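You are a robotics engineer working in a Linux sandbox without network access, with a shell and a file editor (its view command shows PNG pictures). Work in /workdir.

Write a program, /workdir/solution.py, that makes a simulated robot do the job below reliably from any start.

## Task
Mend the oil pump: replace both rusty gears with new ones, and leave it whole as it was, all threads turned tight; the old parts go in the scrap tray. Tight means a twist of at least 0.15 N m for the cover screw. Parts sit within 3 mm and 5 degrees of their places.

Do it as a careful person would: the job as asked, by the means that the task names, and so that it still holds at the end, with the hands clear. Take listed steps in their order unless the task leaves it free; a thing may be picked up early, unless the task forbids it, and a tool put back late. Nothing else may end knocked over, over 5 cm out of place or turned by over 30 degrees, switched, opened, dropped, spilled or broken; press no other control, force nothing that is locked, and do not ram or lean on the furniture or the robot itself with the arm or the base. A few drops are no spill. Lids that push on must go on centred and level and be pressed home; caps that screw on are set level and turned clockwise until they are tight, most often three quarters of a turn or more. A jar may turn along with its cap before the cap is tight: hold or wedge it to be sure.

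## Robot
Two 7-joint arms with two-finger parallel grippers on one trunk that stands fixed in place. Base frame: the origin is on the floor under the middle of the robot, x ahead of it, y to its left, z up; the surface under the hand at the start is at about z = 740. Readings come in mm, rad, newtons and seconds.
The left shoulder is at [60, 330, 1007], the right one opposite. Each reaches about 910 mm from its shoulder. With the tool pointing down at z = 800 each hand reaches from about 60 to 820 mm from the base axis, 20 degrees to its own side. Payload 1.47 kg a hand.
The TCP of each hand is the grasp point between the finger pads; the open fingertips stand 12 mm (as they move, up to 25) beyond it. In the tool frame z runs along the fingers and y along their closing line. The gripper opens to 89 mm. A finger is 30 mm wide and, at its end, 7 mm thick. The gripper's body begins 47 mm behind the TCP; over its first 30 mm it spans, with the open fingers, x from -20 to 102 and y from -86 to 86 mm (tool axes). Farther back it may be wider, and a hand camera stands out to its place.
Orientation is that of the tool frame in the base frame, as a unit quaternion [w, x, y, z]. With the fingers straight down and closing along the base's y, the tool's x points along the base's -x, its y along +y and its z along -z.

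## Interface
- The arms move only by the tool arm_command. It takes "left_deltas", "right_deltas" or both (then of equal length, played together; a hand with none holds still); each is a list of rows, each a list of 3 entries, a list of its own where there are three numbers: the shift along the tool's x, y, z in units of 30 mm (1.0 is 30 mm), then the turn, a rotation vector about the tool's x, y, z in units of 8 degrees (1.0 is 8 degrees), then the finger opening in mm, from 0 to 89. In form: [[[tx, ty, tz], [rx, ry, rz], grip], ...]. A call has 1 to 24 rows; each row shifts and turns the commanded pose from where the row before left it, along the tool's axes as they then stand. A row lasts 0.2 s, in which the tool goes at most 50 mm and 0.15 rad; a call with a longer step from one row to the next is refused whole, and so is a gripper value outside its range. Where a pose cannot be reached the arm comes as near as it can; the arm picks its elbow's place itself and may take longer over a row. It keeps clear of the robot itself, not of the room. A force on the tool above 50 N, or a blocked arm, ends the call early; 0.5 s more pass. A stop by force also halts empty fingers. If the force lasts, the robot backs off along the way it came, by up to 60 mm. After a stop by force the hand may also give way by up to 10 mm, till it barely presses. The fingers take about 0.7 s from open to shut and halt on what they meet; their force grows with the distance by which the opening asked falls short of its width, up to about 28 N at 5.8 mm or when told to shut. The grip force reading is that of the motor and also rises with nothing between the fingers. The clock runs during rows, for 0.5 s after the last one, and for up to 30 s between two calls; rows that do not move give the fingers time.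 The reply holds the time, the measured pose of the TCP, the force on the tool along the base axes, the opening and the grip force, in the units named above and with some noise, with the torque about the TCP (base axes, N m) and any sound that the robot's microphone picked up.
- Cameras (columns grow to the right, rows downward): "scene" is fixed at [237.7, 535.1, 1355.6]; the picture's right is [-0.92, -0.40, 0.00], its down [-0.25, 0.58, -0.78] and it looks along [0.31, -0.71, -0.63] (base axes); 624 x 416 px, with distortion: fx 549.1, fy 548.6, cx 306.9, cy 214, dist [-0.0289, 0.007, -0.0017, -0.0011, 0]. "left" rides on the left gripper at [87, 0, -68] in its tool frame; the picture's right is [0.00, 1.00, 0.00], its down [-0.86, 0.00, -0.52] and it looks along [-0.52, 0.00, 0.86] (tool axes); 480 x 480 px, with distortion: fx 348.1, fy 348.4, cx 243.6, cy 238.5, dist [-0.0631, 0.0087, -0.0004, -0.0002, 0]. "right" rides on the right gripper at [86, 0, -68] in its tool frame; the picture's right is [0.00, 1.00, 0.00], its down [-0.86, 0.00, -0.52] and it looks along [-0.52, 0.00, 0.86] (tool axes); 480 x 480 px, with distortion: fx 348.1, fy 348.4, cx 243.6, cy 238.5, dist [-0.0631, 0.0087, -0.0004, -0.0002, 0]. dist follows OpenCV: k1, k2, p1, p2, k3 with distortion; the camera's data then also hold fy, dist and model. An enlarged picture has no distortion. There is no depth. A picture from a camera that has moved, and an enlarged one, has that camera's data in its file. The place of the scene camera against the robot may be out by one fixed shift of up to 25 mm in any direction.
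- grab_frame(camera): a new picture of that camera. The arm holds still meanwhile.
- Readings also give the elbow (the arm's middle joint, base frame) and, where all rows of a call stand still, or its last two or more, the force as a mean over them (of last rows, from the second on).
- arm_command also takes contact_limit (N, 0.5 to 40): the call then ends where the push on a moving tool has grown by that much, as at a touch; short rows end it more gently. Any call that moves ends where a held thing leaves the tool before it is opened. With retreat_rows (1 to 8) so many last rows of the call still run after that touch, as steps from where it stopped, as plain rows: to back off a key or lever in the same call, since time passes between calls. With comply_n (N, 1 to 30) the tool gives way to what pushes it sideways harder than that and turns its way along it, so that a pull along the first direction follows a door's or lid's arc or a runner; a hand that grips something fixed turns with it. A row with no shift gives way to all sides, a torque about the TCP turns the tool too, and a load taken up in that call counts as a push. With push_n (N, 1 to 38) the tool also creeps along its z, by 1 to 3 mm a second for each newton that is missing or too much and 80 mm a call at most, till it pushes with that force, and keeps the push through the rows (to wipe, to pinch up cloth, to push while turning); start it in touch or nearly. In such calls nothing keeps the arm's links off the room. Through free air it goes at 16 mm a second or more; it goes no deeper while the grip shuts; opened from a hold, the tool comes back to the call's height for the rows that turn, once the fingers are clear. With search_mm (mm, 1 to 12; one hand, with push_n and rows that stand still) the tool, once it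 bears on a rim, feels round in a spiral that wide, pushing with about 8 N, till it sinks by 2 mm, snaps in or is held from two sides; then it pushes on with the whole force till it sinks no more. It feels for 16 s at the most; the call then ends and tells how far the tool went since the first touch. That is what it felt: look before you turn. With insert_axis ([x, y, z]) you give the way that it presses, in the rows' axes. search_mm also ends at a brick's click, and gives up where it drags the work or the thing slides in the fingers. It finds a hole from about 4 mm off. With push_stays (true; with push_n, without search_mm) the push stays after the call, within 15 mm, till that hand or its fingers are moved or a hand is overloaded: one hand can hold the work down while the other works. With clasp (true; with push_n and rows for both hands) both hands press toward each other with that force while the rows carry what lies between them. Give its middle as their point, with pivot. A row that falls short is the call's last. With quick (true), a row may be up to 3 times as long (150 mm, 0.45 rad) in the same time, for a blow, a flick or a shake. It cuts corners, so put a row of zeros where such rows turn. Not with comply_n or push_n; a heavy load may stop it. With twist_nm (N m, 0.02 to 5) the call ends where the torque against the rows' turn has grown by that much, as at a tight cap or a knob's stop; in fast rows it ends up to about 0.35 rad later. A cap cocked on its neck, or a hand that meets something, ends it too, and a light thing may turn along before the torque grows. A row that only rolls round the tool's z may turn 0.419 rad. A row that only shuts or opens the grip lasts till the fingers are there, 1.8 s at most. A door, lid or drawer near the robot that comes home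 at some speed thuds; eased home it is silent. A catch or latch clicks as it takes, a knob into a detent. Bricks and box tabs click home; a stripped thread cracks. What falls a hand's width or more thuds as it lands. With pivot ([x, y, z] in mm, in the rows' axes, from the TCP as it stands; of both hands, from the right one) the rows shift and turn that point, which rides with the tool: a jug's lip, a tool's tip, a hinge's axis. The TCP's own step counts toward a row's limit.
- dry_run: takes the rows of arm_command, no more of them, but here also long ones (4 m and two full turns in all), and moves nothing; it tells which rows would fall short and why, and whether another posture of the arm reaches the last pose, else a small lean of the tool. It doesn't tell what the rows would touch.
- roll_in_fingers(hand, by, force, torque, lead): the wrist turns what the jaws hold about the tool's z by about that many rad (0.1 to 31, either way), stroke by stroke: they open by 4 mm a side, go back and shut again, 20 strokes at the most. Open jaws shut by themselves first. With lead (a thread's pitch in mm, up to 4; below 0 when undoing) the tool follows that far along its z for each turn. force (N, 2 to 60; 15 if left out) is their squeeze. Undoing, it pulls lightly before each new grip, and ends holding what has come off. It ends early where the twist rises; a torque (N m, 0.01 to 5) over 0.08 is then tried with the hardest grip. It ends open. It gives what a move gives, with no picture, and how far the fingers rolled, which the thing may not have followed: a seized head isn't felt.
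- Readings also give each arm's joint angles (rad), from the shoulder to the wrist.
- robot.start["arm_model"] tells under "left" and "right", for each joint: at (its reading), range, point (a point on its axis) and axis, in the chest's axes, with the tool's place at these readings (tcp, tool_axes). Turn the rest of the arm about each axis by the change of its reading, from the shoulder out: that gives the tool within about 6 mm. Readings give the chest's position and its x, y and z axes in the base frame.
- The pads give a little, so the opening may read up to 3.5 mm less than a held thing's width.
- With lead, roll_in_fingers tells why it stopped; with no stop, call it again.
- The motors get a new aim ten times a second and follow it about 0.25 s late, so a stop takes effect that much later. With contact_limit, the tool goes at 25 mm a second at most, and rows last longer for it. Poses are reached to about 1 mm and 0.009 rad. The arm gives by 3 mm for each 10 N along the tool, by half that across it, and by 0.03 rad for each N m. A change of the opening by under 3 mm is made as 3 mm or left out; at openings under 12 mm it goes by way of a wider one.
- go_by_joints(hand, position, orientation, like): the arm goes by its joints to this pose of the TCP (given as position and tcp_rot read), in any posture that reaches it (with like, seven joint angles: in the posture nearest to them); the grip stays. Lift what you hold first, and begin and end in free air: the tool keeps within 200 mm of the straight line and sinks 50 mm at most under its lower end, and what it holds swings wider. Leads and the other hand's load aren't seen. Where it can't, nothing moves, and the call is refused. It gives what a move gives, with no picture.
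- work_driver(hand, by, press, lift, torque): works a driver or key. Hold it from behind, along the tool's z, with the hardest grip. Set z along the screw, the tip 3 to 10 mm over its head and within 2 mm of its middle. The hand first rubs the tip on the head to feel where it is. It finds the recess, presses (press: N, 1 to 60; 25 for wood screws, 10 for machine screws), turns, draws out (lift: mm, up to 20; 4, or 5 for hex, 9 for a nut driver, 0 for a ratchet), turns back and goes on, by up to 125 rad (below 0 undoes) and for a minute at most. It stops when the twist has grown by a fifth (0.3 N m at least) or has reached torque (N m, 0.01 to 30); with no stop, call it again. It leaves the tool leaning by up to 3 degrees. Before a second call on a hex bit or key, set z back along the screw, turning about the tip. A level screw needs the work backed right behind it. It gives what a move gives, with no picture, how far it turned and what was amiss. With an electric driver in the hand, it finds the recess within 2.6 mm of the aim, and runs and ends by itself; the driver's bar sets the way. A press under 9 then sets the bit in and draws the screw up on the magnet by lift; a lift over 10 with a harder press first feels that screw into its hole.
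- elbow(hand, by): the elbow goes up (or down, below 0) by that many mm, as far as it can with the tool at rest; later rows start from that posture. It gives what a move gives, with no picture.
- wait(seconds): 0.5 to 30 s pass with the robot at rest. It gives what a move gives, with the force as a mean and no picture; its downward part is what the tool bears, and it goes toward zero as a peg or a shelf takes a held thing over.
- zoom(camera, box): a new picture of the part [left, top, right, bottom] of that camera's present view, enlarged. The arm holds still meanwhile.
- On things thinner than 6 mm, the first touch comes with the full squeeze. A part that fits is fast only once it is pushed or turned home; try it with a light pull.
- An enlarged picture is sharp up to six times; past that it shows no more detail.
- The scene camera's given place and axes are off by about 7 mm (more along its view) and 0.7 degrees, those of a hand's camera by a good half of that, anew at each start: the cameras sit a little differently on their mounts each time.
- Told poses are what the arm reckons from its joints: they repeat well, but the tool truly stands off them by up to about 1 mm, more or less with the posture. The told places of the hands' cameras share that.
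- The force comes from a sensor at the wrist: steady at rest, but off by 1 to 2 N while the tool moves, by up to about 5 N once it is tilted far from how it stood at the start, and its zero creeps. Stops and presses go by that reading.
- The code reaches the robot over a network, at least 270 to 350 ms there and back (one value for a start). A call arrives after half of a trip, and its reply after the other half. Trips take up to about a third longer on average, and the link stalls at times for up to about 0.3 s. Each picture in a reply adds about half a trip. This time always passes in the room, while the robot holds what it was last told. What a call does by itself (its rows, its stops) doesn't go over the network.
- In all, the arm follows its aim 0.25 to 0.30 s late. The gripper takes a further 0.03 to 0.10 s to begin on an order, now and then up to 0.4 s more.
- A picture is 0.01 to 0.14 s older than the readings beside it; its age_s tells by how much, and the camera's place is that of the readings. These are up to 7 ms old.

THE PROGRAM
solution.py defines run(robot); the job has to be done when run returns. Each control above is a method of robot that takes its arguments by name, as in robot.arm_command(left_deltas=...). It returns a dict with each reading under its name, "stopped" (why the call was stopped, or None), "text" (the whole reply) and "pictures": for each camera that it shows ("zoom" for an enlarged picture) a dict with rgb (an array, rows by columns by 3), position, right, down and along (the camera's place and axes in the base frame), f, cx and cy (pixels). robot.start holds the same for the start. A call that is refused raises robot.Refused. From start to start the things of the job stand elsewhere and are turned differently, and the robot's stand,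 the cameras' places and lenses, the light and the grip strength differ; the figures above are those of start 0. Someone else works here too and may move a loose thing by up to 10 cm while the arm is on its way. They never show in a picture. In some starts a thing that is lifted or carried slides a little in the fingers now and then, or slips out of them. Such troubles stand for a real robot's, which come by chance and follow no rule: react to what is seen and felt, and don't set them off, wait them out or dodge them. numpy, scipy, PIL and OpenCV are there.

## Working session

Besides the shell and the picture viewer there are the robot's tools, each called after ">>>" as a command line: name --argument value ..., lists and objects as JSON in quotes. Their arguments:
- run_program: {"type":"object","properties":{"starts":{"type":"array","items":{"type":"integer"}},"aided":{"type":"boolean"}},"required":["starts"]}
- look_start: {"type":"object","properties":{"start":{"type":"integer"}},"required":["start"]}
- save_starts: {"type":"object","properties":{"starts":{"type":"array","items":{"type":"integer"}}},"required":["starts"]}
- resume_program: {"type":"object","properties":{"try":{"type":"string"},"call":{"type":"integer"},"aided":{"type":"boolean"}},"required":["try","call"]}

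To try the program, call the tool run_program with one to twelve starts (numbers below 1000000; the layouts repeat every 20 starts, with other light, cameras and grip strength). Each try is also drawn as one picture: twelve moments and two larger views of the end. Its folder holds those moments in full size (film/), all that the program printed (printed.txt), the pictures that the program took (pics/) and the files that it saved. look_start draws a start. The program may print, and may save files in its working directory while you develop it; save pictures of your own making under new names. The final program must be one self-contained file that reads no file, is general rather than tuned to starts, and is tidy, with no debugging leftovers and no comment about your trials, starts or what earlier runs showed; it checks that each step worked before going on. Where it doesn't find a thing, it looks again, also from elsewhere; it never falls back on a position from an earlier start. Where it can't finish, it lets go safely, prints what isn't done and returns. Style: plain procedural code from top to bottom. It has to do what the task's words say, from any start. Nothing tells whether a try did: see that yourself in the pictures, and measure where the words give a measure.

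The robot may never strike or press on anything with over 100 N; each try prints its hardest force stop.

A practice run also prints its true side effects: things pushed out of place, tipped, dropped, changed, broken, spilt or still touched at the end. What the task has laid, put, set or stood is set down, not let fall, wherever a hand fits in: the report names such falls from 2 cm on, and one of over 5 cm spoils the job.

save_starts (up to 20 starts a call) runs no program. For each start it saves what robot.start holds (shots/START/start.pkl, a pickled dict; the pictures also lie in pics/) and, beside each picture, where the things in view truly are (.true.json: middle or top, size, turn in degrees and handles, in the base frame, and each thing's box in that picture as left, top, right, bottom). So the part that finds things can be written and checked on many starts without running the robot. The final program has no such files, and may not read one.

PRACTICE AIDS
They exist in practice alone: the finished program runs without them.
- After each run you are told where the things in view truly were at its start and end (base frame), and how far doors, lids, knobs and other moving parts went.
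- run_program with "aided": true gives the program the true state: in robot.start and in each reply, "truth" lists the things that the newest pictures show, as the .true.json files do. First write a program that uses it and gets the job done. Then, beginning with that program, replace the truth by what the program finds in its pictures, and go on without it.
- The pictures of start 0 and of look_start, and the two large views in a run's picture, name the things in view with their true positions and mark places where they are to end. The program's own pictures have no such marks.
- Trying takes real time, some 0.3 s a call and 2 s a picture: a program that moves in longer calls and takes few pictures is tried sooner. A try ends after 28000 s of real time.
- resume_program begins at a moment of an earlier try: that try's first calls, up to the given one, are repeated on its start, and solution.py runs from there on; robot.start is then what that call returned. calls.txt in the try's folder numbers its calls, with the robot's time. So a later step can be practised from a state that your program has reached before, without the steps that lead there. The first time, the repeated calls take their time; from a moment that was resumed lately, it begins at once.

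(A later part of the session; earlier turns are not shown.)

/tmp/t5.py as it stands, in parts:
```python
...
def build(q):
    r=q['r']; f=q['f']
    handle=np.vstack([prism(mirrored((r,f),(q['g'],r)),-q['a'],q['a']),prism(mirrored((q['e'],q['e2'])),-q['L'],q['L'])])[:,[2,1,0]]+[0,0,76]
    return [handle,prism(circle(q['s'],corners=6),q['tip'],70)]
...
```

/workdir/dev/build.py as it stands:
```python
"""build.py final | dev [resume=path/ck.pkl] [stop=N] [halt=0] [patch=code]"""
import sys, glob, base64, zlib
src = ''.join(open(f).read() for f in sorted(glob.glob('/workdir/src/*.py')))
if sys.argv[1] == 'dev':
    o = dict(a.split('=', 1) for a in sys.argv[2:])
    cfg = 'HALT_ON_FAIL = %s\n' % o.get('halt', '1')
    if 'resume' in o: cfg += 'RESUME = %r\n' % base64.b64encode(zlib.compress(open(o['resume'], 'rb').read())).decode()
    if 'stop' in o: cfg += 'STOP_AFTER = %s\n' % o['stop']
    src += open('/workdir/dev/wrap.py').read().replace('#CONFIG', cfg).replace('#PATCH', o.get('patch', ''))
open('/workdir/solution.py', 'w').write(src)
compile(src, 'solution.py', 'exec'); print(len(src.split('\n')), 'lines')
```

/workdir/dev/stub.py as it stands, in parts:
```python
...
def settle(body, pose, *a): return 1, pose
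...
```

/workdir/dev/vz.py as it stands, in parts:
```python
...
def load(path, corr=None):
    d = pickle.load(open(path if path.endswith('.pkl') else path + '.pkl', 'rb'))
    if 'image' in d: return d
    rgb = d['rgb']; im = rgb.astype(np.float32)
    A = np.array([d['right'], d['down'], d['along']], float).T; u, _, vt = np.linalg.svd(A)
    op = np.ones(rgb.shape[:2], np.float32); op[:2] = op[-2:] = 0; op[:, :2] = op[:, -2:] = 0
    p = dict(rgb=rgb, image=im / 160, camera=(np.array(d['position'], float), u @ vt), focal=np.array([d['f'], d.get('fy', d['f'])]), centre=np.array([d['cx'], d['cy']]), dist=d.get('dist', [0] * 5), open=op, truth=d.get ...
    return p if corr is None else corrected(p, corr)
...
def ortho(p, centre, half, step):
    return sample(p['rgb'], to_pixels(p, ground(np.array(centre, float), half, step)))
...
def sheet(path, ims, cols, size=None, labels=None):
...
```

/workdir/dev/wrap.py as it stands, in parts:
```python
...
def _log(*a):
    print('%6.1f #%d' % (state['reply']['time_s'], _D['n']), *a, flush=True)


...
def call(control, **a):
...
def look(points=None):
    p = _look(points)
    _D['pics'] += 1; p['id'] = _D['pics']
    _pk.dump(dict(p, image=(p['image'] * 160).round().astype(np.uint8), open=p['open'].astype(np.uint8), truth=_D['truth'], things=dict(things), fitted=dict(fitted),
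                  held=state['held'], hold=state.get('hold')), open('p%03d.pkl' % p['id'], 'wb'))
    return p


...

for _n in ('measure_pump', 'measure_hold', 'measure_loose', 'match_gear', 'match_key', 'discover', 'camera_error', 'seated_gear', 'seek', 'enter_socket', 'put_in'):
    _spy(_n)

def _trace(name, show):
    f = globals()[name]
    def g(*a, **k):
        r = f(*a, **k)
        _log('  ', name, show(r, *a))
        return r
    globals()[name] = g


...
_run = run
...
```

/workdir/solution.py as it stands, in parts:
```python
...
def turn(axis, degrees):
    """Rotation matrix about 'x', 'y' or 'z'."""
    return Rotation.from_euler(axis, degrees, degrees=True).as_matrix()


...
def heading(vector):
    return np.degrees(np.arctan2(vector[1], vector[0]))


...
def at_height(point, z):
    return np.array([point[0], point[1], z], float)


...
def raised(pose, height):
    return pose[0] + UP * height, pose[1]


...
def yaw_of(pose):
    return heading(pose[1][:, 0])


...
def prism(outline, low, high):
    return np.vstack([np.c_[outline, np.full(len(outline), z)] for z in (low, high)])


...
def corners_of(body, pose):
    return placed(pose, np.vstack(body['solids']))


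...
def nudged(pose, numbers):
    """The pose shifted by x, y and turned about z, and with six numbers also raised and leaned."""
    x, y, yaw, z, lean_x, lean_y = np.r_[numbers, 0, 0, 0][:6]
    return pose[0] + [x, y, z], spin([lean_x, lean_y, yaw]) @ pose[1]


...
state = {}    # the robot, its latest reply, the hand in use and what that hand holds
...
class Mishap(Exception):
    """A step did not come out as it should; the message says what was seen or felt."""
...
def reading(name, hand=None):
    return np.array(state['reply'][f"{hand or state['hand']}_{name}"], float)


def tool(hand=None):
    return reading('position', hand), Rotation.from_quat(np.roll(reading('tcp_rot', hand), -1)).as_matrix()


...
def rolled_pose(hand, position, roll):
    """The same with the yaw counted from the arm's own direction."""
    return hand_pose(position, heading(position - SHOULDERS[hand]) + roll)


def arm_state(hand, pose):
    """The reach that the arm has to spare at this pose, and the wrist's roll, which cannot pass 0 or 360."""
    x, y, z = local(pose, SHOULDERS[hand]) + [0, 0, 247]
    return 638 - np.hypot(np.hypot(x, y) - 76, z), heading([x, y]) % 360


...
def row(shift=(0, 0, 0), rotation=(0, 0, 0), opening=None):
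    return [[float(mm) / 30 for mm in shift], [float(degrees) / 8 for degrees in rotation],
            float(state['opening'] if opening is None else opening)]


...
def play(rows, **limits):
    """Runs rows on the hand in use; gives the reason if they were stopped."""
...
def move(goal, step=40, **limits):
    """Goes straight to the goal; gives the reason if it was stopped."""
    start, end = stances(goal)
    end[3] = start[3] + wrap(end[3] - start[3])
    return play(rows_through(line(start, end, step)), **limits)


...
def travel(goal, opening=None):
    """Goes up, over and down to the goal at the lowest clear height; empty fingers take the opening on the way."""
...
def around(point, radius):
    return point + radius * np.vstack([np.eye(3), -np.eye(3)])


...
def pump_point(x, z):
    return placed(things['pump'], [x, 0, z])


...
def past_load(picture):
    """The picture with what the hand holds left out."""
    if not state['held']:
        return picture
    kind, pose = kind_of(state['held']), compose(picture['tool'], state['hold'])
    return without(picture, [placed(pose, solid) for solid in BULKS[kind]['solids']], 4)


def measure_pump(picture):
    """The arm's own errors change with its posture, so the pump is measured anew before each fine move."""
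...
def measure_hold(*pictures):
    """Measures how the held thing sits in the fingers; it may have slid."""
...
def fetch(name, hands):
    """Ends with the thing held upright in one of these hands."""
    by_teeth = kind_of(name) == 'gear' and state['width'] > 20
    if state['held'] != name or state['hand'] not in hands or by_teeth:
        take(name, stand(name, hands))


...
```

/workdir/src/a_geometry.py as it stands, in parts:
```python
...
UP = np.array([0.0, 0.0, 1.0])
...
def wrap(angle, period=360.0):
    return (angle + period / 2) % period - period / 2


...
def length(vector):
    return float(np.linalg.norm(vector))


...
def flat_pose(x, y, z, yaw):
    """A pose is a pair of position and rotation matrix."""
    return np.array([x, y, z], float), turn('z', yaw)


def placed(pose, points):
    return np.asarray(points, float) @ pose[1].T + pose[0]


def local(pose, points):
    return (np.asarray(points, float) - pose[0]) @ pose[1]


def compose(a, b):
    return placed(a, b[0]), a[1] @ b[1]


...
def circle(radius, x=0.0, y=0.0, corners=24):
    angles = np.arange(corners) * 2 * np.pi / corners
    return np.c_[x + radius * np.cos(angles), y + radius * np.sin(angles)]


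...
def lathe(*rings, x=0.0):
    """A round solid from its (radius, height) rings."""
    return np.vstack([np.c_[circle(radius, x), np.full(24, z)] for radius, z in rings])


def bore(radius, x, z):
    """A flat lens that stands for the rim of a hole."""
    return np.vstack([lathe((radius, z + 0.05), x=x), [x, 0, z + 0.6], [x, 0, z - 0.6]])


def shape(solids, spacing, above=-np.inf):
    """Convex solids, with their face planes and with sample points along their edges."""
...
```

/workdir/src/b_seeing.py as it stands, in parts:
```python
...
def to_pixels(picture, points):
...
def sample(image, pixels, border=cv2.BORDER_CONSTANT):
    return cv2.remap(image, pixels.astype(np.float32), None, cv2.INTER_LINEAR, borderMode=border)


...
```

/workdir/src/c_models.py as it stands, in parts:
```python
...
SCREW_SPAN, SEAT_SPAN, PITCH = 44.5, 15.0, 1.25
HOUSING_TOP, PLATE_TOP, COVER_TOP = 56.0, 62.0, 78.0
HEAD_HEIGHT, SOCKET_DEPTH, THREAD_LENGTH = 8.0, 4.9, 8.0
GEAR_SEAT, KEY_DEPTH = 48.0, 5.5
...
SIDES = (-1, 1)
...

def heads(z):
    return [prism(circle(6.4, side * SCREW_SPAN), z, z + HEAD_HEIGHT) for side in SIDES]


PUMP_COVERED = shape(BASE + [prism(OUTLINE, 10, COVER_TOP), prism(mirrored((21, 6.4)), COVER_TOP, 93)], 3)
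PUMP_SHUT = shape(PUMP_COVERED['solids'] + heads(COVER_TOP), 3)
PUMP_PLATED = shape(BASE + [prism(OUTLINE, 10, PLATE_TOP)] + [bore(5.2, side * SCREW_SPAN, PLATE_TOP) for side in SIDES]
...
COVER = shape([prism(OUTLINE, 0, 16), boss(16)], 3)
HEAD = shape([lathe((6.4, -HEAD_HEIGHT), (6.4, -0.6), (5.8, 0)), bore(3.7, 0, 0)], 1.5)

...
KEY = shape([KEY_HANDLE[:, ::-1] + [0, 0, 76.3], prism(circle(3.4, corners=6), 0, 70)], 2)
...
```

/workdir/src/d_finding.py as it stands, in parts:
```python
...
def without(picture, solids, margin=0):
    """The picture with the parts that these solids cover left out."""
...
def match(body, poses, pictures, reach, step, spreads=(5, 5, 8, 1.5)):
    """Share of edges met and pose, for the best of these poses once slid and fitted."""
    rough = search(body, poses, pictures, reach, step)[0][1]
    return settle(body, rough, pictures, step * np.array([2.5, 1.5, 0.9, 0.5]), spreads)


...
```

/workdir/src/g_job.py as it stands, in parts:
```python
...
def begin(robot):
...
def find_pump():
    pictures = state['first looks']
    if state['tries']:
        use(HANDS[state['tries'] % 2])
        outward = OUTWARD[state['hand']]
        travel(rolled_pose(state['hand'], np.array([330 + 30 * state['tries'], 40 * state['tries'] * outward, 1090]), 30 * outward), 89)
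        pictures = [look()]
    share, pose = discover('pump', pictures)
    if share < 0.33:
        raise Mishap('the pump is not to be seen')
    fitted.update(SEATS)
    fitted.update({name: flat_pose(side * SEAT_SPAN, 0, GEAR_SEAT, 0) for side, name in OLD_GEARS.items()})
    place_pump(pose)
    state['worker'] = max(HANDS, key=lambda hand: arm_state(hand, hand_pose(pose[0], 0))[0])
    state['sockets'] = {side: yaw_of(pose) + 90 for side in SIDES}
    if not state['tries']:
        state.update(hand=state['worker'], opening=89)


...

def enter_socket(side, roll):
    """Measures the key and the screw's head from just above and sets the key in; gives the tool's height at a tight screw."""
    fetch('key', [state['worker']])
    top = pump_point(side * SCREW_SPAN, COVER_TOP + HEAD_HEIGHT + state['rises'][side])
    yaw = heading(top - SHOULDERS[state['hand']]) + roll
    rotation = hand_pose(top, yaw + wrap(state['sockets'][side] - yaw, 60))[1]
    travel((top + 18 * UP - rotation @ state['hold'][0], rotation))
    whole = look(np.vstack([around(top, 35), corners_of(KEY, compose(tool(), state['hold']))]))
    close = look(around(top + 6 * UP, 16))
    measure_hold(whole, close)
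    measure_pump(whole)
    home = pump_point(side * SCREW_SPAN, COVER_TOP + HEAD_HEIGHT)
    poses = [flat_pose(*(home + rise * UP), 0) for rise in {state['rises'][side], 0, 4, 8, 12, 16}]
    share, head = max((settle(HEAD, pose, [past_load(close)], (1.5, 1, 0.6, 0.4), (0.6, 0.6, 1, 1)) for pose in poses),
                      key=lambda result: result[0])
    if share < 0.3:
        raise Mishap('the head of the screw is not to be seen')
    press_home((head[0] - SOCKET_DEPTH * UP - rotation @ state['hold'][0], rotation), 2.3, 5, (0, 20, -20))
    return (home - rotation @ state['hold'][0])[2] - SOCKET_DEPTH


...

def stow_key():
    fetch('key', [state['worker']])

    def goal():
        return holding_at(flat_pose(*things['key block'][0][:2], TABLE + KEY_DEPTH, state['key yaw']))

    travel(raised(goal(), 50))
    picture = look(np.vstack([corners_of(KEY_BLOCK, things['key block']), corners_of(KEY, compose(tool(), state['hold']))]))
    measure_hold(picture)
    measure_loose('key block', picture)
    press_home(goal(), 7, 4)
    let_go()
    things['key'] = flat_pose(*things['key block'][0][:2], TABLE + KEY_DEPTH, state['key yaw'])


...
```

```bash
cd /workdir && cat > /tmp/h2.py <<'E'
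exec(open('/workdir/dev/vz.py').read())
np.set_printoptions(suppress=True, precision=2, linewidth=200)
def ldp(s,i):
    p=pickle.load(open(f'/workdir/runs/{s}/p{i:03d}.pkl','rb')); p['rgb']=p['image']; p['image']=p['image'].astype(np.float32)/160; p['open']=p['open'].astype(np.float32); return p
sel=[(1,32,-1),(1,34,1),(12,19,-1),(16,19,-1),(16,23,1),(16,25,1),(18,35,-1),(18,43,1),(1,36,1),(12,21,-1),(12,31,-1),(16,21,-1),(16,35,1),(18,37,-1),(18,39,-1),(18,41,-1)]
for R,H,ch in ((6.4,8,.6),(6.5,8,.6),(6.5,8,.4),(6.55,8,.5)):
    B=shape([lathe((R,-H),(R,-ch),(R-ch,0)), bore(3.7,0,0)],1.5)
    print('R',R,H,ch)
    for s,i,side in sel:
        w=ldp(f'017_start{s}',i-1); p=ldp(f'017_start{s}',i)
        kb=[placed(compose(w['tool'],w['hold']),x) for x in KEY['solids']]
        sh,pump=match(PUMP_COVERED,[w['things']['pump']],[without(w,kb,4)],5,1,(3,3,1,1.5))
        home=placed(pump,[side*44.5,0,86])
        q=without(p,kb,4)
        s1,h1=settle(B,flat_pose(*home,0),[q],(1.5,1,.6,.4),(1,1,1,0.01))
        s2,h2=settle(B,h1,[q],(1,.6,.4,.3),(3,3,1,10))
        print(s,i,'pumpz %.1f'%pump[0][2],'fixed %.2f'%s1,local(pump,h1[0]),'free %.2f'%s2,local(pump,h2[0]),[t['centre'][2] for t in p['truth'] if t['name']=='cover screw' and abs(t['centre'][1]-home[1])<5])
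E
python3 /tmp/h2.py
```

```text
R 6.4 8 0.6
1 32 pumpz 739.7 fixed 0.68 [-45.03  -0.03  86.  ] free 0.85 [-42.69  -1.26  90.91] [806.0]
1 34 pumpz 739.5 fixed 0.70 [44.2  -0.01 86.  ] free 0.85 [46.42 -1.25 90.73] [806.0]
12 19 pumpz 740.1 fixed 0.69 [-44.95  -0.04  86.  ] free 0.83 [-42.78  -1.22  90.46] [806.0]
16 19 pumpz 739.9 fixed 0.84 [-44.75  -0.12  86.  ] free 0.91 [-42.75   1.02  90.29] [806.0]
16 23 pumpz 739.9 fixed 0.72 [44.08  0.15 86.  ] free 0.82 [46.2  -1.01 90.35] [806.0]
16 25 pumpz 740.0 fixed 0.85 [44.26 -0.14 86.  ] free 0.91 [46.31  0.82 90.36] [806.0]
18 35 pumpz 739.9 fixed 0.86 [-44.64  -0.18  86.  ] free 0.95 [-42.83   0.94  89.99] [806.0]
18 43 pumpz 739.6 fixed 0.74 [44.23 -0.03 86.  ] free 0.89 [46.31 -1.13 90.54] [806.0]
1 36 pumpz 739.6 fixed 0.69 [44.62  0.65 86.  ] free 0.88 [44.52 -2.43 91.83] [807.0]
12 21 pumpz 739.9 fixed 0.68 [-44.46   0.62  86.  ] free 0.85 [-44.31  -2.35  91.74] [807.0]
12 31 pumpz 739.9 fixed 0.66 [-45.3    0.09  86.  ] free 0.83 [-42.6   -1.17  91.49] [807.0]
16 21 pumpz 739.7 fixed 0.62 [-45.56   0.33  86.  ] free 0.78 [-42.71  -1.02  92.17] [808.0]
16 35 pumpz 740.0 fixed 0.67 [43.64  0.45 86.  ] free 0.81 [46.1  -1.25 91.42] [807.0]
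18 37 pumpz 739.7 fixed 0.79 [-45.03  -0.43  86.  ] free 0.93 [-42.83   1.    90.98] [807.0]
18 39 pumpz 739.9 fixed 0.71 [-45.35  -0.64  86.  ] free 0.93 [-42.91   0.97  91.59] [808.0]
18 41 pumpz 739.8 fixed 0.47 [-45.17  -0.75  86.  ] free 0.92 [-42.9    0.93  93.47] [810.0]
R 6.5 8 0.6
1 32 pumpz 739.7 fixed 0.77 [-44.89   0.01  86.  ] free 0.85 [-43.43  -0.84  89.32] [806.0]
1 34 pumpz 739.5 fixed 0.79 [44.31  0.03 86.  ] free 0.86 [45.72 -0.83 89.23] [806.0]
12 19 pumpz 740.1 fixed 0.79 [-44.82  -0.03  86.  ] free 0.83 [-43.52  -0.8   88.9 ] [806.0]
16 19 pumpz 739.9 fixed 0.89 [-44.79  -0.13  86.  ] free 0.92 [-43.68   0.49  88.36] [806.0]
16 23 pumpz 739.9 fixed 0.80 [44.17  0.14 86.  ] free 0.84 [45.43 -0.58 88.74] [806.0]
16 25 pumpz 740.0 fixed 0.89 [44.2  -0.15 86.  ] free 0.91 [45.36  0.39 88.43] [806.0]
18 35 pumpz 739.9 fixed 0.92 [-44.67  -0.19  86.  ] free 0.95 [-43.67   0.43  88.21] [806.0]
18 43 pumpz 739.6 fixed 0.82 [44.23  0.02 86.  ] free 0.89 [45.54 -0.71 88.92] [806.0]
1 36 pumpz 739.6 fixed 0.77 [44.49  0.56 86.  ] free 0.87 [44.5  -1.48 90.06] [807.0]
12 21 pumpz 739.9 fixed 0.75 [-44.56   0.52  86.  ] free 0.86 [-44.38  -1.47  90.07] [807.0]
12 31 pumpz 739.9 fixed 0.76 [-45.16   0.1   86.  ] free 0.84 [-43.43  -0.75  89.78] [807.0]
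16 21 pumpz 739.7 fixed 0.71 [-45.68   0.41  86.  ] free 0.79 [-43.61  -0.59  90.41] [808.0]
16 35 pumpz 740.0 fixed 0.73 [43.8   0.37 86.  ] free 0.82 [45.34 -0.72 89.69] [807.0]
18 37 pumpz 739.7 fixed 0.88 [-45.04  -0.45  86.  ] free 0.94 [-43.65   0.46  89.19] [807.0]
18 39 pumpz 739.9 fixed 0.85 [-45.39  -0.67  86.  ] free 0.93 [-43.7    0.45  89.89] [808.0]
18 41 pumpz 739.8 fixed 0.41 [-44.51  -0.14  86.  ] free 0.43 [-43.4    0.56  87.85] [810.0]
R 6.5 8 0.4
1 32 pumpz 739.7 fixed 0.87 [-44.93   0.01  86.  ] free 0.91 [-43.69  -0.68  88.68] [806.0]
1 34 pumpz 739.5 fixed 0.88 [44.26  0.03 86.  ] free 0.92 [45.49 -0.68 88.66] [806.0]
12 19 pumpz 740.1 fixed 0.86 [-44.84  -0.03  86.  ] free 0.89 [-43.8   -0.62  88.23] [806.0]
16 19 pumpz 739.9 fixed 0.91 [-44.8   -0.15  86.  ] free 0.92 [-44.08   0.27  87.54] [806.0]
16 23 pumpz 739.9 fixed 0.87 [44.15  0.13 86.  ] free 0.89 [45.16 -0.42 88.09] [806.0]
16 25 pumpz 740.0 fixed 0.92 [44.19 -0.16 86.  ] free 0.92 [44.84  0.15 87.35] [806.0]
18 35 pumpz 739.9 fixed 0.92 [-44.68  -0.21  86.  ] free 0.94 [-44.04   0.19  87.38] [806.0]
18 43 pumpz 739.6 fixed 0.90 [44.22  0.02 86.  ] free 0.94 [45.32 -0.57 88.37] [806.0]
1 36 pumpz 739.6 fixed 0.86 [44.5   0.64 86.  ] free 0.93 [44.47 -1.24 89.56] [807.0]
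12 21 pumpz 739.9 fixed 0.85 [-44.54   0.64  86.  ] free 0.91 [-44.43  -1.27  89.61] [807.0]
12 31 pumpz 739.9 fixed 0.82 [-45.22   0.12  86.  ] free 0.88 [-43.73  -0.58  89.09] [807.0]
16 21 pumpz 739.7 fixed 0.77 [-45.79   0.44  86.  ] free 0.85 [-43.85  -0.45  89.91] [808.0]
16 35 pumpz 740.0 fixed 0.84 [43.73  0.35 86.  ] free 0.89 [45.28 -0.66 89.45] [807.0]
18 37 pumpz 739.7 fixed 0.91 [-45.06  -0.46  86.  ] free 0.93 [-44.08   0.17  88.17] [807.0]
18 39 pumpz 739.9 fixed 0.90 [-45.41  -0.69  86.  ] free 0.92 [-44.17   0.12  88.76] [808.0]
18 41 pumpz 739.8 fixed 0.43 [-44.14   0.04  86.  ] free 0.40 [-42.91   0.86  88.44] [810.0]
R 6.55 8 0.5
1 32 pumpz 739.7 fixed 0.86 [-44.92   0.01  86.  ] free 0.90 [-43.95  -0.54  88.16] [806.0]
1 34 pumpz 739.5 fixed 0.87 [44.28  0.04 86.  ] free 0.91 [45.2  -0.51 88.06] [806.0]
12 19 pumpz 740.1 fixed 0.86 [-44.83  -0.02  86.  ] free 0.87 [-44.03  -0.49  87.77] [806.0]
16 19 pumpz 739.9 fixed 0.91 [-44.81  -0.15  86.  ] free 0.92 [-44.32   0.12  87.01] [806.0]
16 23 pumpz 739.9 fixed 0.87 [44.17  0.14 86.  ] free 0.88 [44.89 -0.28 87.58] [806.0]
16 25 pumpz 740.0 fixed 0.92 [44.18 -0.16 86.  ] free 0.92 [44.65  0.06 86.96] [806.0]
18 35 pumpz 739.9 fixed 0.94 [-44.69  -0.21  86.  ] free 0.95 [-44.31   0.03  86.84] [806.0]
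18 43 pumpz 739.6 fixed 0.90 [44.21  0.04 86.  ] free 0.92 [45.03 -0.42 87.81] [806.0]
1 36 pumpz 739.6 fixed 0.85 [44.47  0.61 86.  ] free 0.91 [44.49 -0.9  88.96] [807.0]
12 21 pumpz 739.9 fixed 0.84 [-44.56   0.59  86.  ] free 0.89 [-44.44  -0.85  88.88] [807.0]
12 31 pumpz 739.9 fixed 0.83 [-45.19   0.13  86.  ] free 0.86 [-44.    -0.47  88.59] [807.0]
16 21 pumpz 739.7 fixed 0.77 [-45.74   0.43  86.  ] free 0.83 [-44.15  -0.33  89.36] [808.0]
16 35 pumpz 740.0 fixed 0.83 [43.77  0.36 86.  ] free 0.87 [44.88 -0.42 88.62] [807.0]
18 37 pumpz 739.7 fixed 0.93 [-45.05  -0.45  86.  ] free 0.94 [-44.26   0.06  87.83] [807.0]
18 39 pumpz 739.9 fixed 0.91 [-45.41  -0.69  86.  ] free 0.93 [-44.34   0.02  88.44] [808.0]
18 41 pumpz 739.8 fixed 0.44 [-44.19   0.03  86.  ] free 0.41 [-43.69   0.39  86.77] [810.0]
```

```bash
cd /workdir && cat >> dev/vz.py <<'E'
def ldp(s, i):
    p = pickle.load(open(f'/workdir/runs/{s}/p{i:03d}.pkl', 'rb')); p['rgb'] = p['image']; p['image'] = p['image'].astype(np.float32) / 160; p['open'] = p['open'].astype(np.float32); return p
np.set_printoptions(suppress=True, precision=2, linewidth=200)
E
cat > /tmp/h3.py <<'E'
exec(open('/workdir/dev/vz.py').read())
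sel=[(1,32,-1),(1,34,1),(12,19,-1),(16,19,-1),(16,23,1),(16,25,1),(18,35,-1),(18,43,1),(1,36,1),(12,21,-1),(12,31,-1),(16,21,-1),(16,35,1),(18,37,-1),(18,39,-1),(18,41,-1)]
B=shape([lathe((6.58,-8),(6.58,-.45),(6.15,0)), bore(3.75,0,0)],1.5)
ims=[];lab=[]
for s,i,side in sel:
    w=ldp(f'017_start{s}',i-1); p=ldp(f'017_start{s}',i)
    kb=[placed(compose(w['tool'],w['hold']),x) for x in KEY['solids']]
    sh,pump=match(PUMP_COVERED,[w['things']['pump']],[without(w,kb,4)],5,1,(3,3,1,1.5))
    home=placed(pump,[side*44.5,0,86])
    q=without(p,kb,4)
    s1,h1=max((settle(B,flat_pose(*(home+r*UP),0),[q],(1.5,1,.6,.4),(.1,.1,1,5)) for r in (0,3,6,9)),key=lambda x:x[0])
    t=[t for t in p['truth'] if t['name']=='cover screw' and abs(t['centre'][1]-home[1])<5][0]
    out=[]
    for r,dz in ((3.2,-.5),(3.1,-.6),(3.3,-.4),(3.2,-.9)):
        ring=np.c_[circle(r,corners=120),np.full(120,dz)]
        v=np.log(sample(p['image'],to_pixels(p,(h1[0]+ring)[:,None]))[:,0].mean(1)+.02)
        away=(h1[0]-p['camera'][0])[:2]; away/=length(away)
        wt=(ring[:,:2]@away/r+.3).clip(0)
        v=v-ndimage.uniform_filter1d(v,20,mode='wrap')
        c=-(wt*v*np.exp(6j*np.arange(120)*np.pi/60)).sum()/wt.sum()
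        out+=['%5.1f/%.2f'%(wrap(np.degrees(np.angle(c))/6-(t['yaw']+30),60),abs(c))]
    print(s,i,'%.2f'%s1,local(pump,h1[0]),t['centre'][2],t['yaw'],out)
    ims.append((ortho(p,h1[0],7.5,.05).astype(np.float32)/255)**.5*1.4); lab.append(f'{s}:{i}')
sheet('/tmp/m.png',ims,4,300,lab)
E
python3 /tmp/h3.py
```

```text
1 32 0.90 [-44.55  -0.1   86.76] 806.0 -90.0 ['  1.4/0.35', '  0.8/0.42', '  1.7/0.25', '  0.8/0.34']
1 34 0.91 [44.49 -0.04 86.46] 806.0 -90.0 ['  1.0/0.39', '  0.7/0.42', '  1.9/0.25', '  1.1/0.35']
12 19 0.89 [-44.55  -0.1   86.56] 806.0 -90.0 ['  1.6/0.38', '  1.6/0.39', '  1.1/0.25', '  1.2/0.32']
16 19 0.92 [-44.51   0.01  86.65] 806.0 -90.0 [' -1.9/0.31', ' -1.4/0.39', ' -2.7/0.19', ' -1.4/0.38']
16 23 0.90 [44.49 -0.02 86.7 ] 806.0 -90.0 ['  0.4/0.36', '  0.2/0.42', '  1.4/0.21', '  0.4/0.35']
16 25 0.91 [44.5  -0.01 86.67] 806.0 -90.0 ['  0.2/0.26', '  0.1/0.36', ' -0.5/0.15', '  0.1/0.34']
18 35 0.93 [-44.48  -0.04  86.55] 806.0 -90.0 [' -1.1/0.38', ' -1.1/0.42', ' -1.5/0.24', ' -1.1/0.38']
18 43 0.93 [44.48 -0.05 86.55] 806.0 -90.0 ['  0.4/0.40', ' -0.0/0.46', '  0.7/0.29', ' -0.3/0.38']
1 36 0.92 [44.48 -0.01 87.27] 807.0 148.0 ['  0.6/0.39', '  0.6/0.42', '  0.1/0.26', '  0.6/0.37']
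12 21 0.90 [-44.51  -0.01  87.25] 807.0 152.0 [' -0.3/0.32', '  0.8/0.34', '  0.2/0.24', '  0.6/0.29']
12 31 0.87 [-44.54  -0.1   87.36] 807.0 152.0 ['  0.9/0.37', '  0.6/0.38', '  1.0/0.26', '  0.8/0.33']
16 21 0.85 [-44.53  -0.07  88.54] 808.0 92.0 ['  0.0/0.38', ' -0.2/0.38', '  0.6/0.24', ' -0.2/0.34']
16 35 0.89 [44.47 -0.05 87.56] 807.0 -157.0 ['  0.6/0.36', '  0.4/0.37', '  0.8/0.23', '  0.6/0.34']
18 37 0.92 [-44.47  -0.04  87.4 ] 807.0 148.0 [' -0.6/0.39', ' -0.5/0.36', ' -1.0/0.27', ' -0.7/0.29']
18 39 0.91 [-44.47  -0.05  88.18] 808.0 28.0 [' -0.3/0.39', ' -0.5/0.36', ' -0.9/0.28', ' -0.5/0.27']
18 41 0.91 [-44.48  -0.05  90.01] 810.0 -152.0 [' -1.2/0.39', ' -1.9/0.32', ' -1.3/0.28', ' -2.0/0.23']
```

View /tmp/m.png

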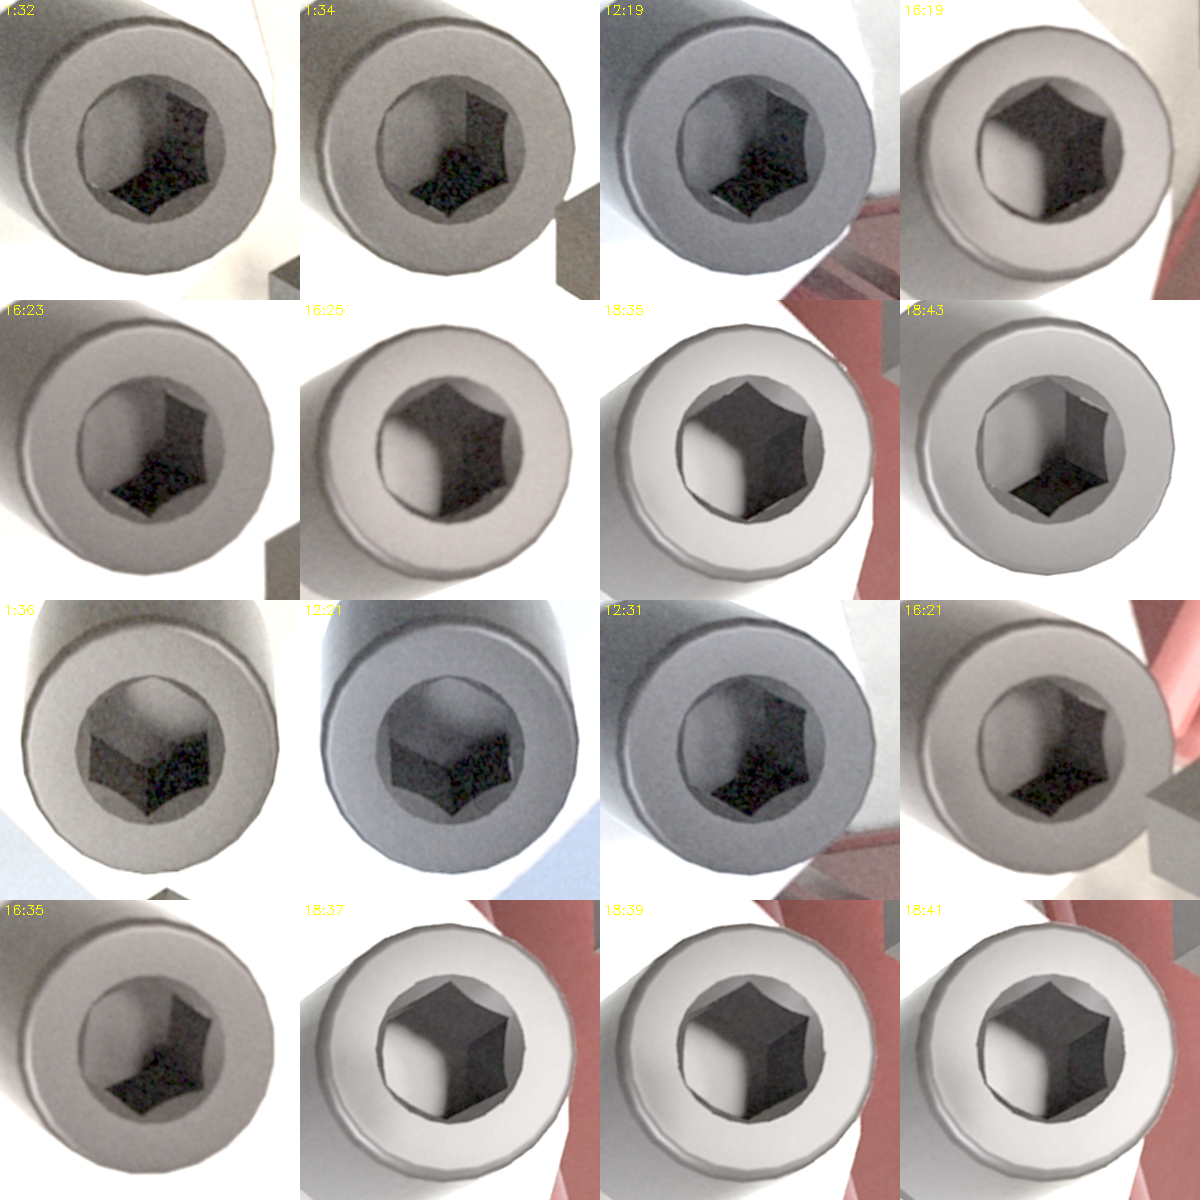

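```bash
cd /workdir && sed -n '/step 11/,$p' runs/017_start18/printed.txt | cut -c1-190 | head -60; ls runs/017_start18 | head -20; cat runs/017_start18/calls.txt | tail -3 | cut -c1-200
```

```text
 508.8 #227 == step 11 stow_key () real 981
 518.6 #231    measure_hold  KEY pic [44] share 0.75 [367.0, -282.9, 795.3] yaw -78.6 tilt 0.3 n [0.39, -0.09, 0.11, 0.05, -0.32, -0.04]  0.0s
 518.6 #231         truth [('key block', [367.0, -283.0, 760.0], -79.0, 0), ('hex key', [367.0, -283.0, 838.0], -79.0, 1)]
 518.6 #231    measure_loose key block KEY_BLOCK pic [44] share 0.83 [366.9, -282.9, 739.3] yaw -78.6 tilt 0.0 n   0.0s
 518.6 #231         truth [('key block', [367.0, -283.0, 760.0], -79.0, 0), ('hex key', [367.0, -283.0, 838.0], -79.0, 1)]
 527.5 #234    press_home key calls 3 off [ 0.1  0.1 -0.4] lean 0.7 F [0.4 0.2 1.5]
 528.9 #235 == step 12 lay_aside ('cover',) real 1030
 534.2 #238    measure_pump  PUMP_COVERED pic [45] share 0.73 [549.9, -70.0, 739.9] yaw -90.0 tilt 0.0 n   0.1s
 534.2 #238         truth [('wear plate', [550.0, -70.0, 799.0], -90.0, 0), ('pump cover', [550.0, -70.0, 817.0], -90.0, 0)]
Setback: could not take the cover: it did not come up.
 547.0 #247    measure_pump  PUMP_COVERED pic [46] share 0.73 [550.3, -70.8, 739.6] yaw -90.1 tilt 0.0 n   0.1s
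 547.0 #247         truth [('wear plate', [550.0, -70.0, 799.0], -90.0, 0), ('pump cover', [550.0, -71.0, 817.0], -90.0, 0)]
Setback: could not take the cover: it did not come up.
 559.6 #256    measure_pump  PUMP_COVERED pic [47] share 0.70 [550.3, -70.5, 739.8] yaw -90.1 tilt 0.0 n   0.1s
 559.6 #256         truth [('wear plate', [550.0, -70.0, 799.0], -90.0, 0), ('pump cover', [550.0, -71.0, 817.0], -90.0, 0)]
Setback: could not take the cover: it did not come up.
 572.8 #265    measure_pump  PUMP_COVERED pic [48] share 0.62 [550.4, -70.0, 740.0] yaw -90.1 tilt 0.0 n   0.1s
 572.8 #265         truth [('wear plate', [550.0, -70.0, 799.0], -90.0, 0), ('pump cover', [551.0, -70.0, 817.0], -90.0, 0)]
Setback: could not take the cover: it did not come up.
 585.7 #274    measure_pump  PUMP_COVERED pic [49] share 0.61 [550.3, -69.9, 740.1] yaw -90.3 tilt 0.0 n   0.0s
 585.7 #274         truth [('wear plate', [550.0, -70.0, 799.0], -90.0, 0), ('pump cover', [551.0, -70.0, 817.0], -90.0, 0)]
Setback: could not take the cover: it did not come up.
 598.5 #283    measure_pump  PUMP_COVERED pic [50] share 0.59 [550.6, -69.7, 740.0] yaw -90.4 tilt 0.0 n   0.1s
 598.5 #283         truth [('wear plate', [550.0, -70.0, 799.0], -90.0, 0), ('pump cover', [551.0, -70.0, 817.0], -90.0, 0)]
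Setback: could not take the cover: it did not come up.
 611.0 #292    measure_pump  PUMP_COVERED pic [51] share 0.59 [550.6, -69.8, 740.0] yaw -90.4 tilt 0.0 n   0.0s
 611.0 #292         truth [('wear plate', [550.0, -70.0, 799.0], -90.0, 0), ('pump cover', [551.0, -70.0, 817.0], -90.0, 0)]
Setback: could not take the cover: it did not come up.
HALT
 621.9 #298 END real 1207
calls.txt
ck_00.pkl
ck_01.pkl
ck_02.pkl
ck_03.pkl
ck_04.pkl
ck_05.pkl
ck_06.pkl
ck_07.pkl
ck_08.pkl
ck_09.pkl
ck_10.pkl
ck_11.pkl
ck_12.pkl
ck_end.pkl
f000_PUMP_SHUT_52.jpg
f003_PUMP_SHUT_74.jpg
f004_PUMP_SHUT_74.jpg
f005_TRAY_76.jpg
f006_TRAY_76.jpg
296 619.3 s arm_command
297 620.6 s arm_command
298 621.9 s arm_command
```

```bash
cd /workdir && python3 - <<'E'
import re
p='src/c_models.py'; s=open(p).read()
s=s.replace("HEAD_HEIGHT, SOCKET_DEPTH, THREAD_LENGTH = 8.0, 4.9, 8.0","HEAD_TOP, SOCKET_DEPTH, THREAD_LENGTH = 86.6, 5.6, 8.0")
s=s.replace('''def heads(z):
    return [prism(circle(6.4, side * SCREW_SPAN), z, z + HEAD_HEIGHT) for side in SIDES]


''','')
s=s.replace("shape(PUMP_COVERED['solids'] + heads(COVER_TOP), 3)","shape(PUMP_COVERED['solids'] + [prism(circle(6.4, side * SCREW_SPAN), COVER_TOP, 86) for side in SIDES], 3)")
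s=s.replace("HEAD = shape([lathe((6.4, -HEAD_HEIGHT), (6.4, -0.6), (5.8, 0)), bore(3.7, 0, 0)], 1.5)","HEAD = shape([lathe((6.58, -8), (6.58, -0.45), (6.15, 0)), bore(3.75, 0, 0)], 1.5)")
open(p,'w').write(s)
p='src/g_job.py'; s=open(p).read()
a=s.index('def enter_socket'); b=s.index('def stow_key')
s=s[:a]+'''def socket_turn(top, picture):
    """The direction of the corners of a screw's socket, from the dark and light round its far rim."""
    ring = np.c_[circle(3.1, corners=120), np.full(120, -0.6)]
    shade = np.log(sample(picture['image'], to_pixels(picture, top + ring[:, None]))[:, 0].mean(1) + 0.02)
    away = at_height(top - picture['camera'][0], 0)
    weights = (ring @ away / length(away) + 1).clip(0)
    darkness = ndimage.uniform_filter1d(shade, 20, mode='wrap') - shade
    return np.degrees(np.angle(weights * darkness @ (ring[:, 0] + 1j * ring[:, 1]) ** 6)) / 6


def sight_screw(side, roll):
    """Measures the key and a screw from just above; notes the screw's rise and gives the tool's pose with the key seated."""
    fetch('key', [state['worker']])
    top = pump_point(side * SCREW_SPAN, HEAD_TOP + state['rises'][side])
    rotation = rolled_pose(state['hand'], top, roll)[1]
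    travel((top + 21 * UP - rotation @ state['hold'][0], rotation))
    whole = look(np.vstack([around(top, 35), corners_of(KEY, compose(tool(), state['hold']))]))
    close = look(around(top + 7 * UP, 17))
    measure_hold(whole, close)
    measure_pump(whole)
    home = pump_point(side * SCREW_SPAN, HEAD_TOP)
    share, head = max((settle(HEAD, flat_pose(*home + rise * UP, 0), [past_load(close)], (1.5, 1, 0.6, 0.4), (0.15, 0.15, 1, 5))
                       for rise in range(0, 15, 2)), key=lambda result: result[0])
    if share < 0.5:
        raise Mishap('the head of the screw is not to be seen')
    state['rises'][side] = head[0][2] - home[2]
    rotation = turn('z', wrap(socket_turn(head[0], close) - heading(rotation @ state['hold'][1][:, 0]), 60)) @ rotation
    return head[0] - SOCKET_DEPTH * UP - rotation @ state['hold'][0], rotation


def roll_rows(degrees, pace=23.5):
    """Rows that turn the tool anticlockwise, seen from above."""
    count = int(np.ceil(abs(degrees) / pace))
    return [row(rotation=(0, 0, -degrees / count)) for _ in range(count)]


'''+s[b:]
s=s.replace("    state['sockets'] = {side: yaw_of(pose) + 90 for side in SIDES}\n","")
open(p,'w').write(s)
p='dev/build.py'; s=open(p).read()
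s=s.replace("open('/workdir/solution.py'","    if 'exp' in o: src += open(o['exp']).read() + '\\ndef _run(robot):\\n    begin(robot)\\n    state.update(tries=0, failed=[])\\n    experiment()\\n'\nopen('/workdir/solution.py'")
open(p,'w').write(s)
p='dev/wrap.py'; s=open(p).read()
s=s.replace("'enter_socket'","'sight_screw'")
s=s.replace("def _trace(name, show):\n    f = globals()[name]","def _trace(name, show):\n    if name not in globals(): return\n    f = globals()[name]")
open(p,'w').write(s)
E
cat > dev/x1.py <<'E'
def experiment():
    goal = sight_screw(-1, 60)
    _log('rise', state['rises'], 'goal', goal[0], 'roll', arm_state(state['hand'], goal)[1])
    for off in [(0,0,0),(0,0,0),(.5,0,0),(-.5,0,0),(0,.5,0),(0,-.5,0),(1,0,0),(-1,0,0),(0,1,0),(0,-1,0),(1.2,1.2,0),(0,0,6),(0,0,-6),(0,0,12)]:
        g = nudged(goal, off)
        move(raised(g, 14)); move(raised(g, 9))
        st = move(raised(g, -2.5), 2.5, contact_limit=4)
        _log('try', off, 'off', np.round(tool()[0] - goal[0], 1), 'F', reading('ft_force'), bool(st))
        if tool()[0][2] > goal[0][2] + 2:
            st = play([row()], push_n=8, search_mm=2)
            _log('    search', np.round(tool()[0] - goal[0], 1), 'F', reading('ft_force'), st, [l for l in state['reply']['text'].split('\n') if not l.startswith(('left', 'right', 'chest', 'time_s', 'stopped'))])
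            call('wait', seconds=0.5)
            _log('    after', np.round(tool()[0] - goal[0], 1), 'F', reading('ft_force'))
            play([row((0, 0, -10)), row()])
            _log('    up10', np.round(tool()[0] - goal[0], 1), 'F', reading('ft_force'))
    goal = sight_screw(-1, 60)
    _log('rise', state['rises'], 'goal', goal[0], 'hold', state['hold'][0])
E
python3 dev/build.py dev resume=runs/017_start12/ck_09.pkl exp=dev/x1.py
```

```text
1508 lines
```

>>> resume_program --try "017_start12" --call 61 --aided true

```text
start 12: the program ran to its end; ended at 378 s after 81 calls; force stops 0; side effects: op key is still touched; picture: runs/018_start12/film.png
truly, at the start (base frame, mm): new gear middle [584.0, 78.0, 764.0], turned 119.0 degrees; new gear middle [579.0, 9.0, 764.0], turned -105.0 degrees; wear plate middle [500.0, 80.0, 799.0], turned -90.0 degrees; pump cover middle [500.0, 80.0, 817.0], turned -90.0 degrees; cover screw middle [500.0, 124.0, 806.0], turned -90.0 degrees; cover screw middle [500.0, 36.0, 806.0], turned -90.0 degrees; scrap tray top [575.0, 230.0, 744.0], turned -82.0 degrees; hex key middle [353.0, -40.0, 788.0], turned -128.0 degrees; gear block middle [490.0, -95.0, 755.0], turned -90.0 degrees; copper bearing shell middle [478.0, 490.0, 760.0], turned 180.0 degrees; silver bearing shell middle [522.0, 490.0, 760.0], turned 180.0 degrees; key block middle [353.0, -40.0, 760.0], turned -128.0 degrees; shell board middle [500.0, 525.0, 751.0], turned -180.0 degrees; rod flange nut middle [390.0, 510.0, 746.0], turned -73.0 degrees; short wrist pin middle [500.0, 565.0, 757.0], turned -90.0 degrees; scrap tray middle [575.0, 230.0, 755.0], turned -82.0 degrees
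truly, at the end (base frame, mm): new gear middle [584.0, 78.0, 764.0], turned 119.0 degrees; new gear middle [579.0, 9.0, 764.0], turned -105.0 degrees; wear plate middle [500.0, 80.0, 799.0], turned -90.0 degrees; pump cover middle [500.0, 80.0, 817.0], turned -90.0 degrees; cover screw middle [500.0, 124.0, 806.0], turned -88.0 degrees; cover screw middle [500.0, 36.0, 806.0], turned -90.0 degrees; scrap tray top [575.0, 230.0, 744.0], turned -82.0 degrees; hex key middle [501.0, 124.0, 893.0], turned -145.0 degrees; scrap tray middle [575.0, 230.0, 755.0], turned -82.0 degrees; key block middle [352.0, -40.0, 760.0], turned -128.0 degrees; gear block middle [490.0, -95.0, 755.0], turned -90.0 degrees; leaflet middle [791.0, 9.0, 873.0], turned -83.0 degrees; silver bearing shell middle [522.0, 490.0, 760.0], turned 180.0 degrees; copper bearing shell middle [478.0, 490.0, 760.0], turned 180.0 degrees; shell board middle [500.0, 525.0, 751.0], turned -180.0 degrees; rod flange nut middle [390.0, 510.0, 746.0], turned -73.0 degrees
#101     after [-1.8 -0.8 -1.2] F [0.2 0.3 0. ]
 259.4 #102     up10 [-2.1 -0.6  8.9] F [ 0.1  0.  -0.3]
 263.4 #105 try (1, 0, 0) off [1.2 0.  3.8] F [0.4 0.  0.3] True
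 280.8 #106     search [2.1 0.  3.2] F [-4.3 -2.5  8.9] None ['the left tool went since the first touch: [0.2, 0.3, -0.4]']
 282.1 #107     after [2.3 0.  3.2] F [-4.3 -2.6  8.7]
 283.4 #108     up10 [2.7 3.9 7. ] F [ 0.2 -0.1 -0.3]
 287.5 #111 try (-1, 0, 0) off [-0.5  0.1 -1.7] F [-0.4 -0.1  2.8] False
 291.6 #114 try (0, 1, 0) off [-0.4  0.1  2.2] F [-0.3 -0.5  0.4] True
 309.0 #115     search [ 0.7 -0.3 -2.1] F [0.  3.  8.3] None ['the left tool went since the first touch: [0.7, -0.5, -4.1]']
 310.3 #116     after [ 0.7 -0.3 -2.1] F [-0.1  2.8  8.2]
 311.6 #117     up10 [-2.  -1.6  3.1] F [ 0.2  0.  -0.5]
 315.6 #120 try (0, -1, 0) off [-0.4 -0.2  1.3] F [ 0.4  1.1 -1. ] True
 319.5 #123 try (1.2, 1.2, 0) off [0.8 0.9 2.7] F [ 0.2 -0.1  0.3] True
 337.0 #124     search [-0.5  0.1 -2.7] F [ 1.9 -0.3  6.8] None ['the left tool went since the first touch: [-2.1, -0.6, -5.3]']
 338.3 #125     after [-0.5  0.1 -2.7] F [1.7 0.  7. ]
 339.6 #126     up10 [-2.4  0.7  2.2] F [0.5 0.  0.3]
 343.6 #129 try (0, 0, 6) off [ 0.6 -0.3  2. ] F [ 0.2 -0.1  0.2] True
 361.0 #130     search [-0.4  1.4 -2.9] F [-2.3  1.8  8.7] None ['the left tool went since the first touch: [-1.4, 1.7, -5.1]']
 362.3 #131     after [-0.3  1.4 -2.9] F [-2.4  1.8  8.7]
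 363.6 #132     up10 [-2.1  1.6  1.8] F [ 0.   0.4 -0.3]
 368.0 #135 try (0, 0, -6) off [-0.3  0.1  0.8] F [ 0.3 -0.3  0.9] True
 372.6 #138 try (0, 0, 12) off [-0.2  0.8  0.9] F [-0.6  0.7 -0.2] True
 376.8 #142    measure_hold  KEY pic [120, 121] share 0.62 [500.4, 124.1, 849.6] yaw -144.3 tilt 2.8 n [-1.02, -0.15, -2.1, -0.05, -3.17, -0.47]  0.1s
 376.8 #142         truth [('hex key', [501.0, 124.0, 893.0], -145.0, 2), ('cover screw', [500.0, 124.0, 806.0], -88.0, 0)]
 376.8 #142    measure_pump  PUMP_COVERED pic [120] share 0.69 [499.4, 80.6, 739.9] yaw -90.1 tilt 0.0 n   0.1s
 376.8 #142         truth [('wear plate', [500.0, 80.0, 799.0], -90.0, 0), ('pump cover', [500.0, 80.0, 817.0], -90.0, 0)]
 376.8 #142    sight_screw  HEAD pic [121] share 0.91 [499.4, 125.1, 826.4] yaw 0.0 tilt 0.0 n   14.3s
 376.8 #142         truth [('cover screw', [500.0, 124.0, 806.0], -88.0, 0), ('pump cover', [500.0, 80.0, 817.0], -90.0, 0)]
 376.8 #142 rise {-1: np.float64(-0.21248441621219172), 1: 0} goal [500.2 125.3 886.7] hold [ 0.5  0.6 65.9]
 376.8 #142 END real 1029
```

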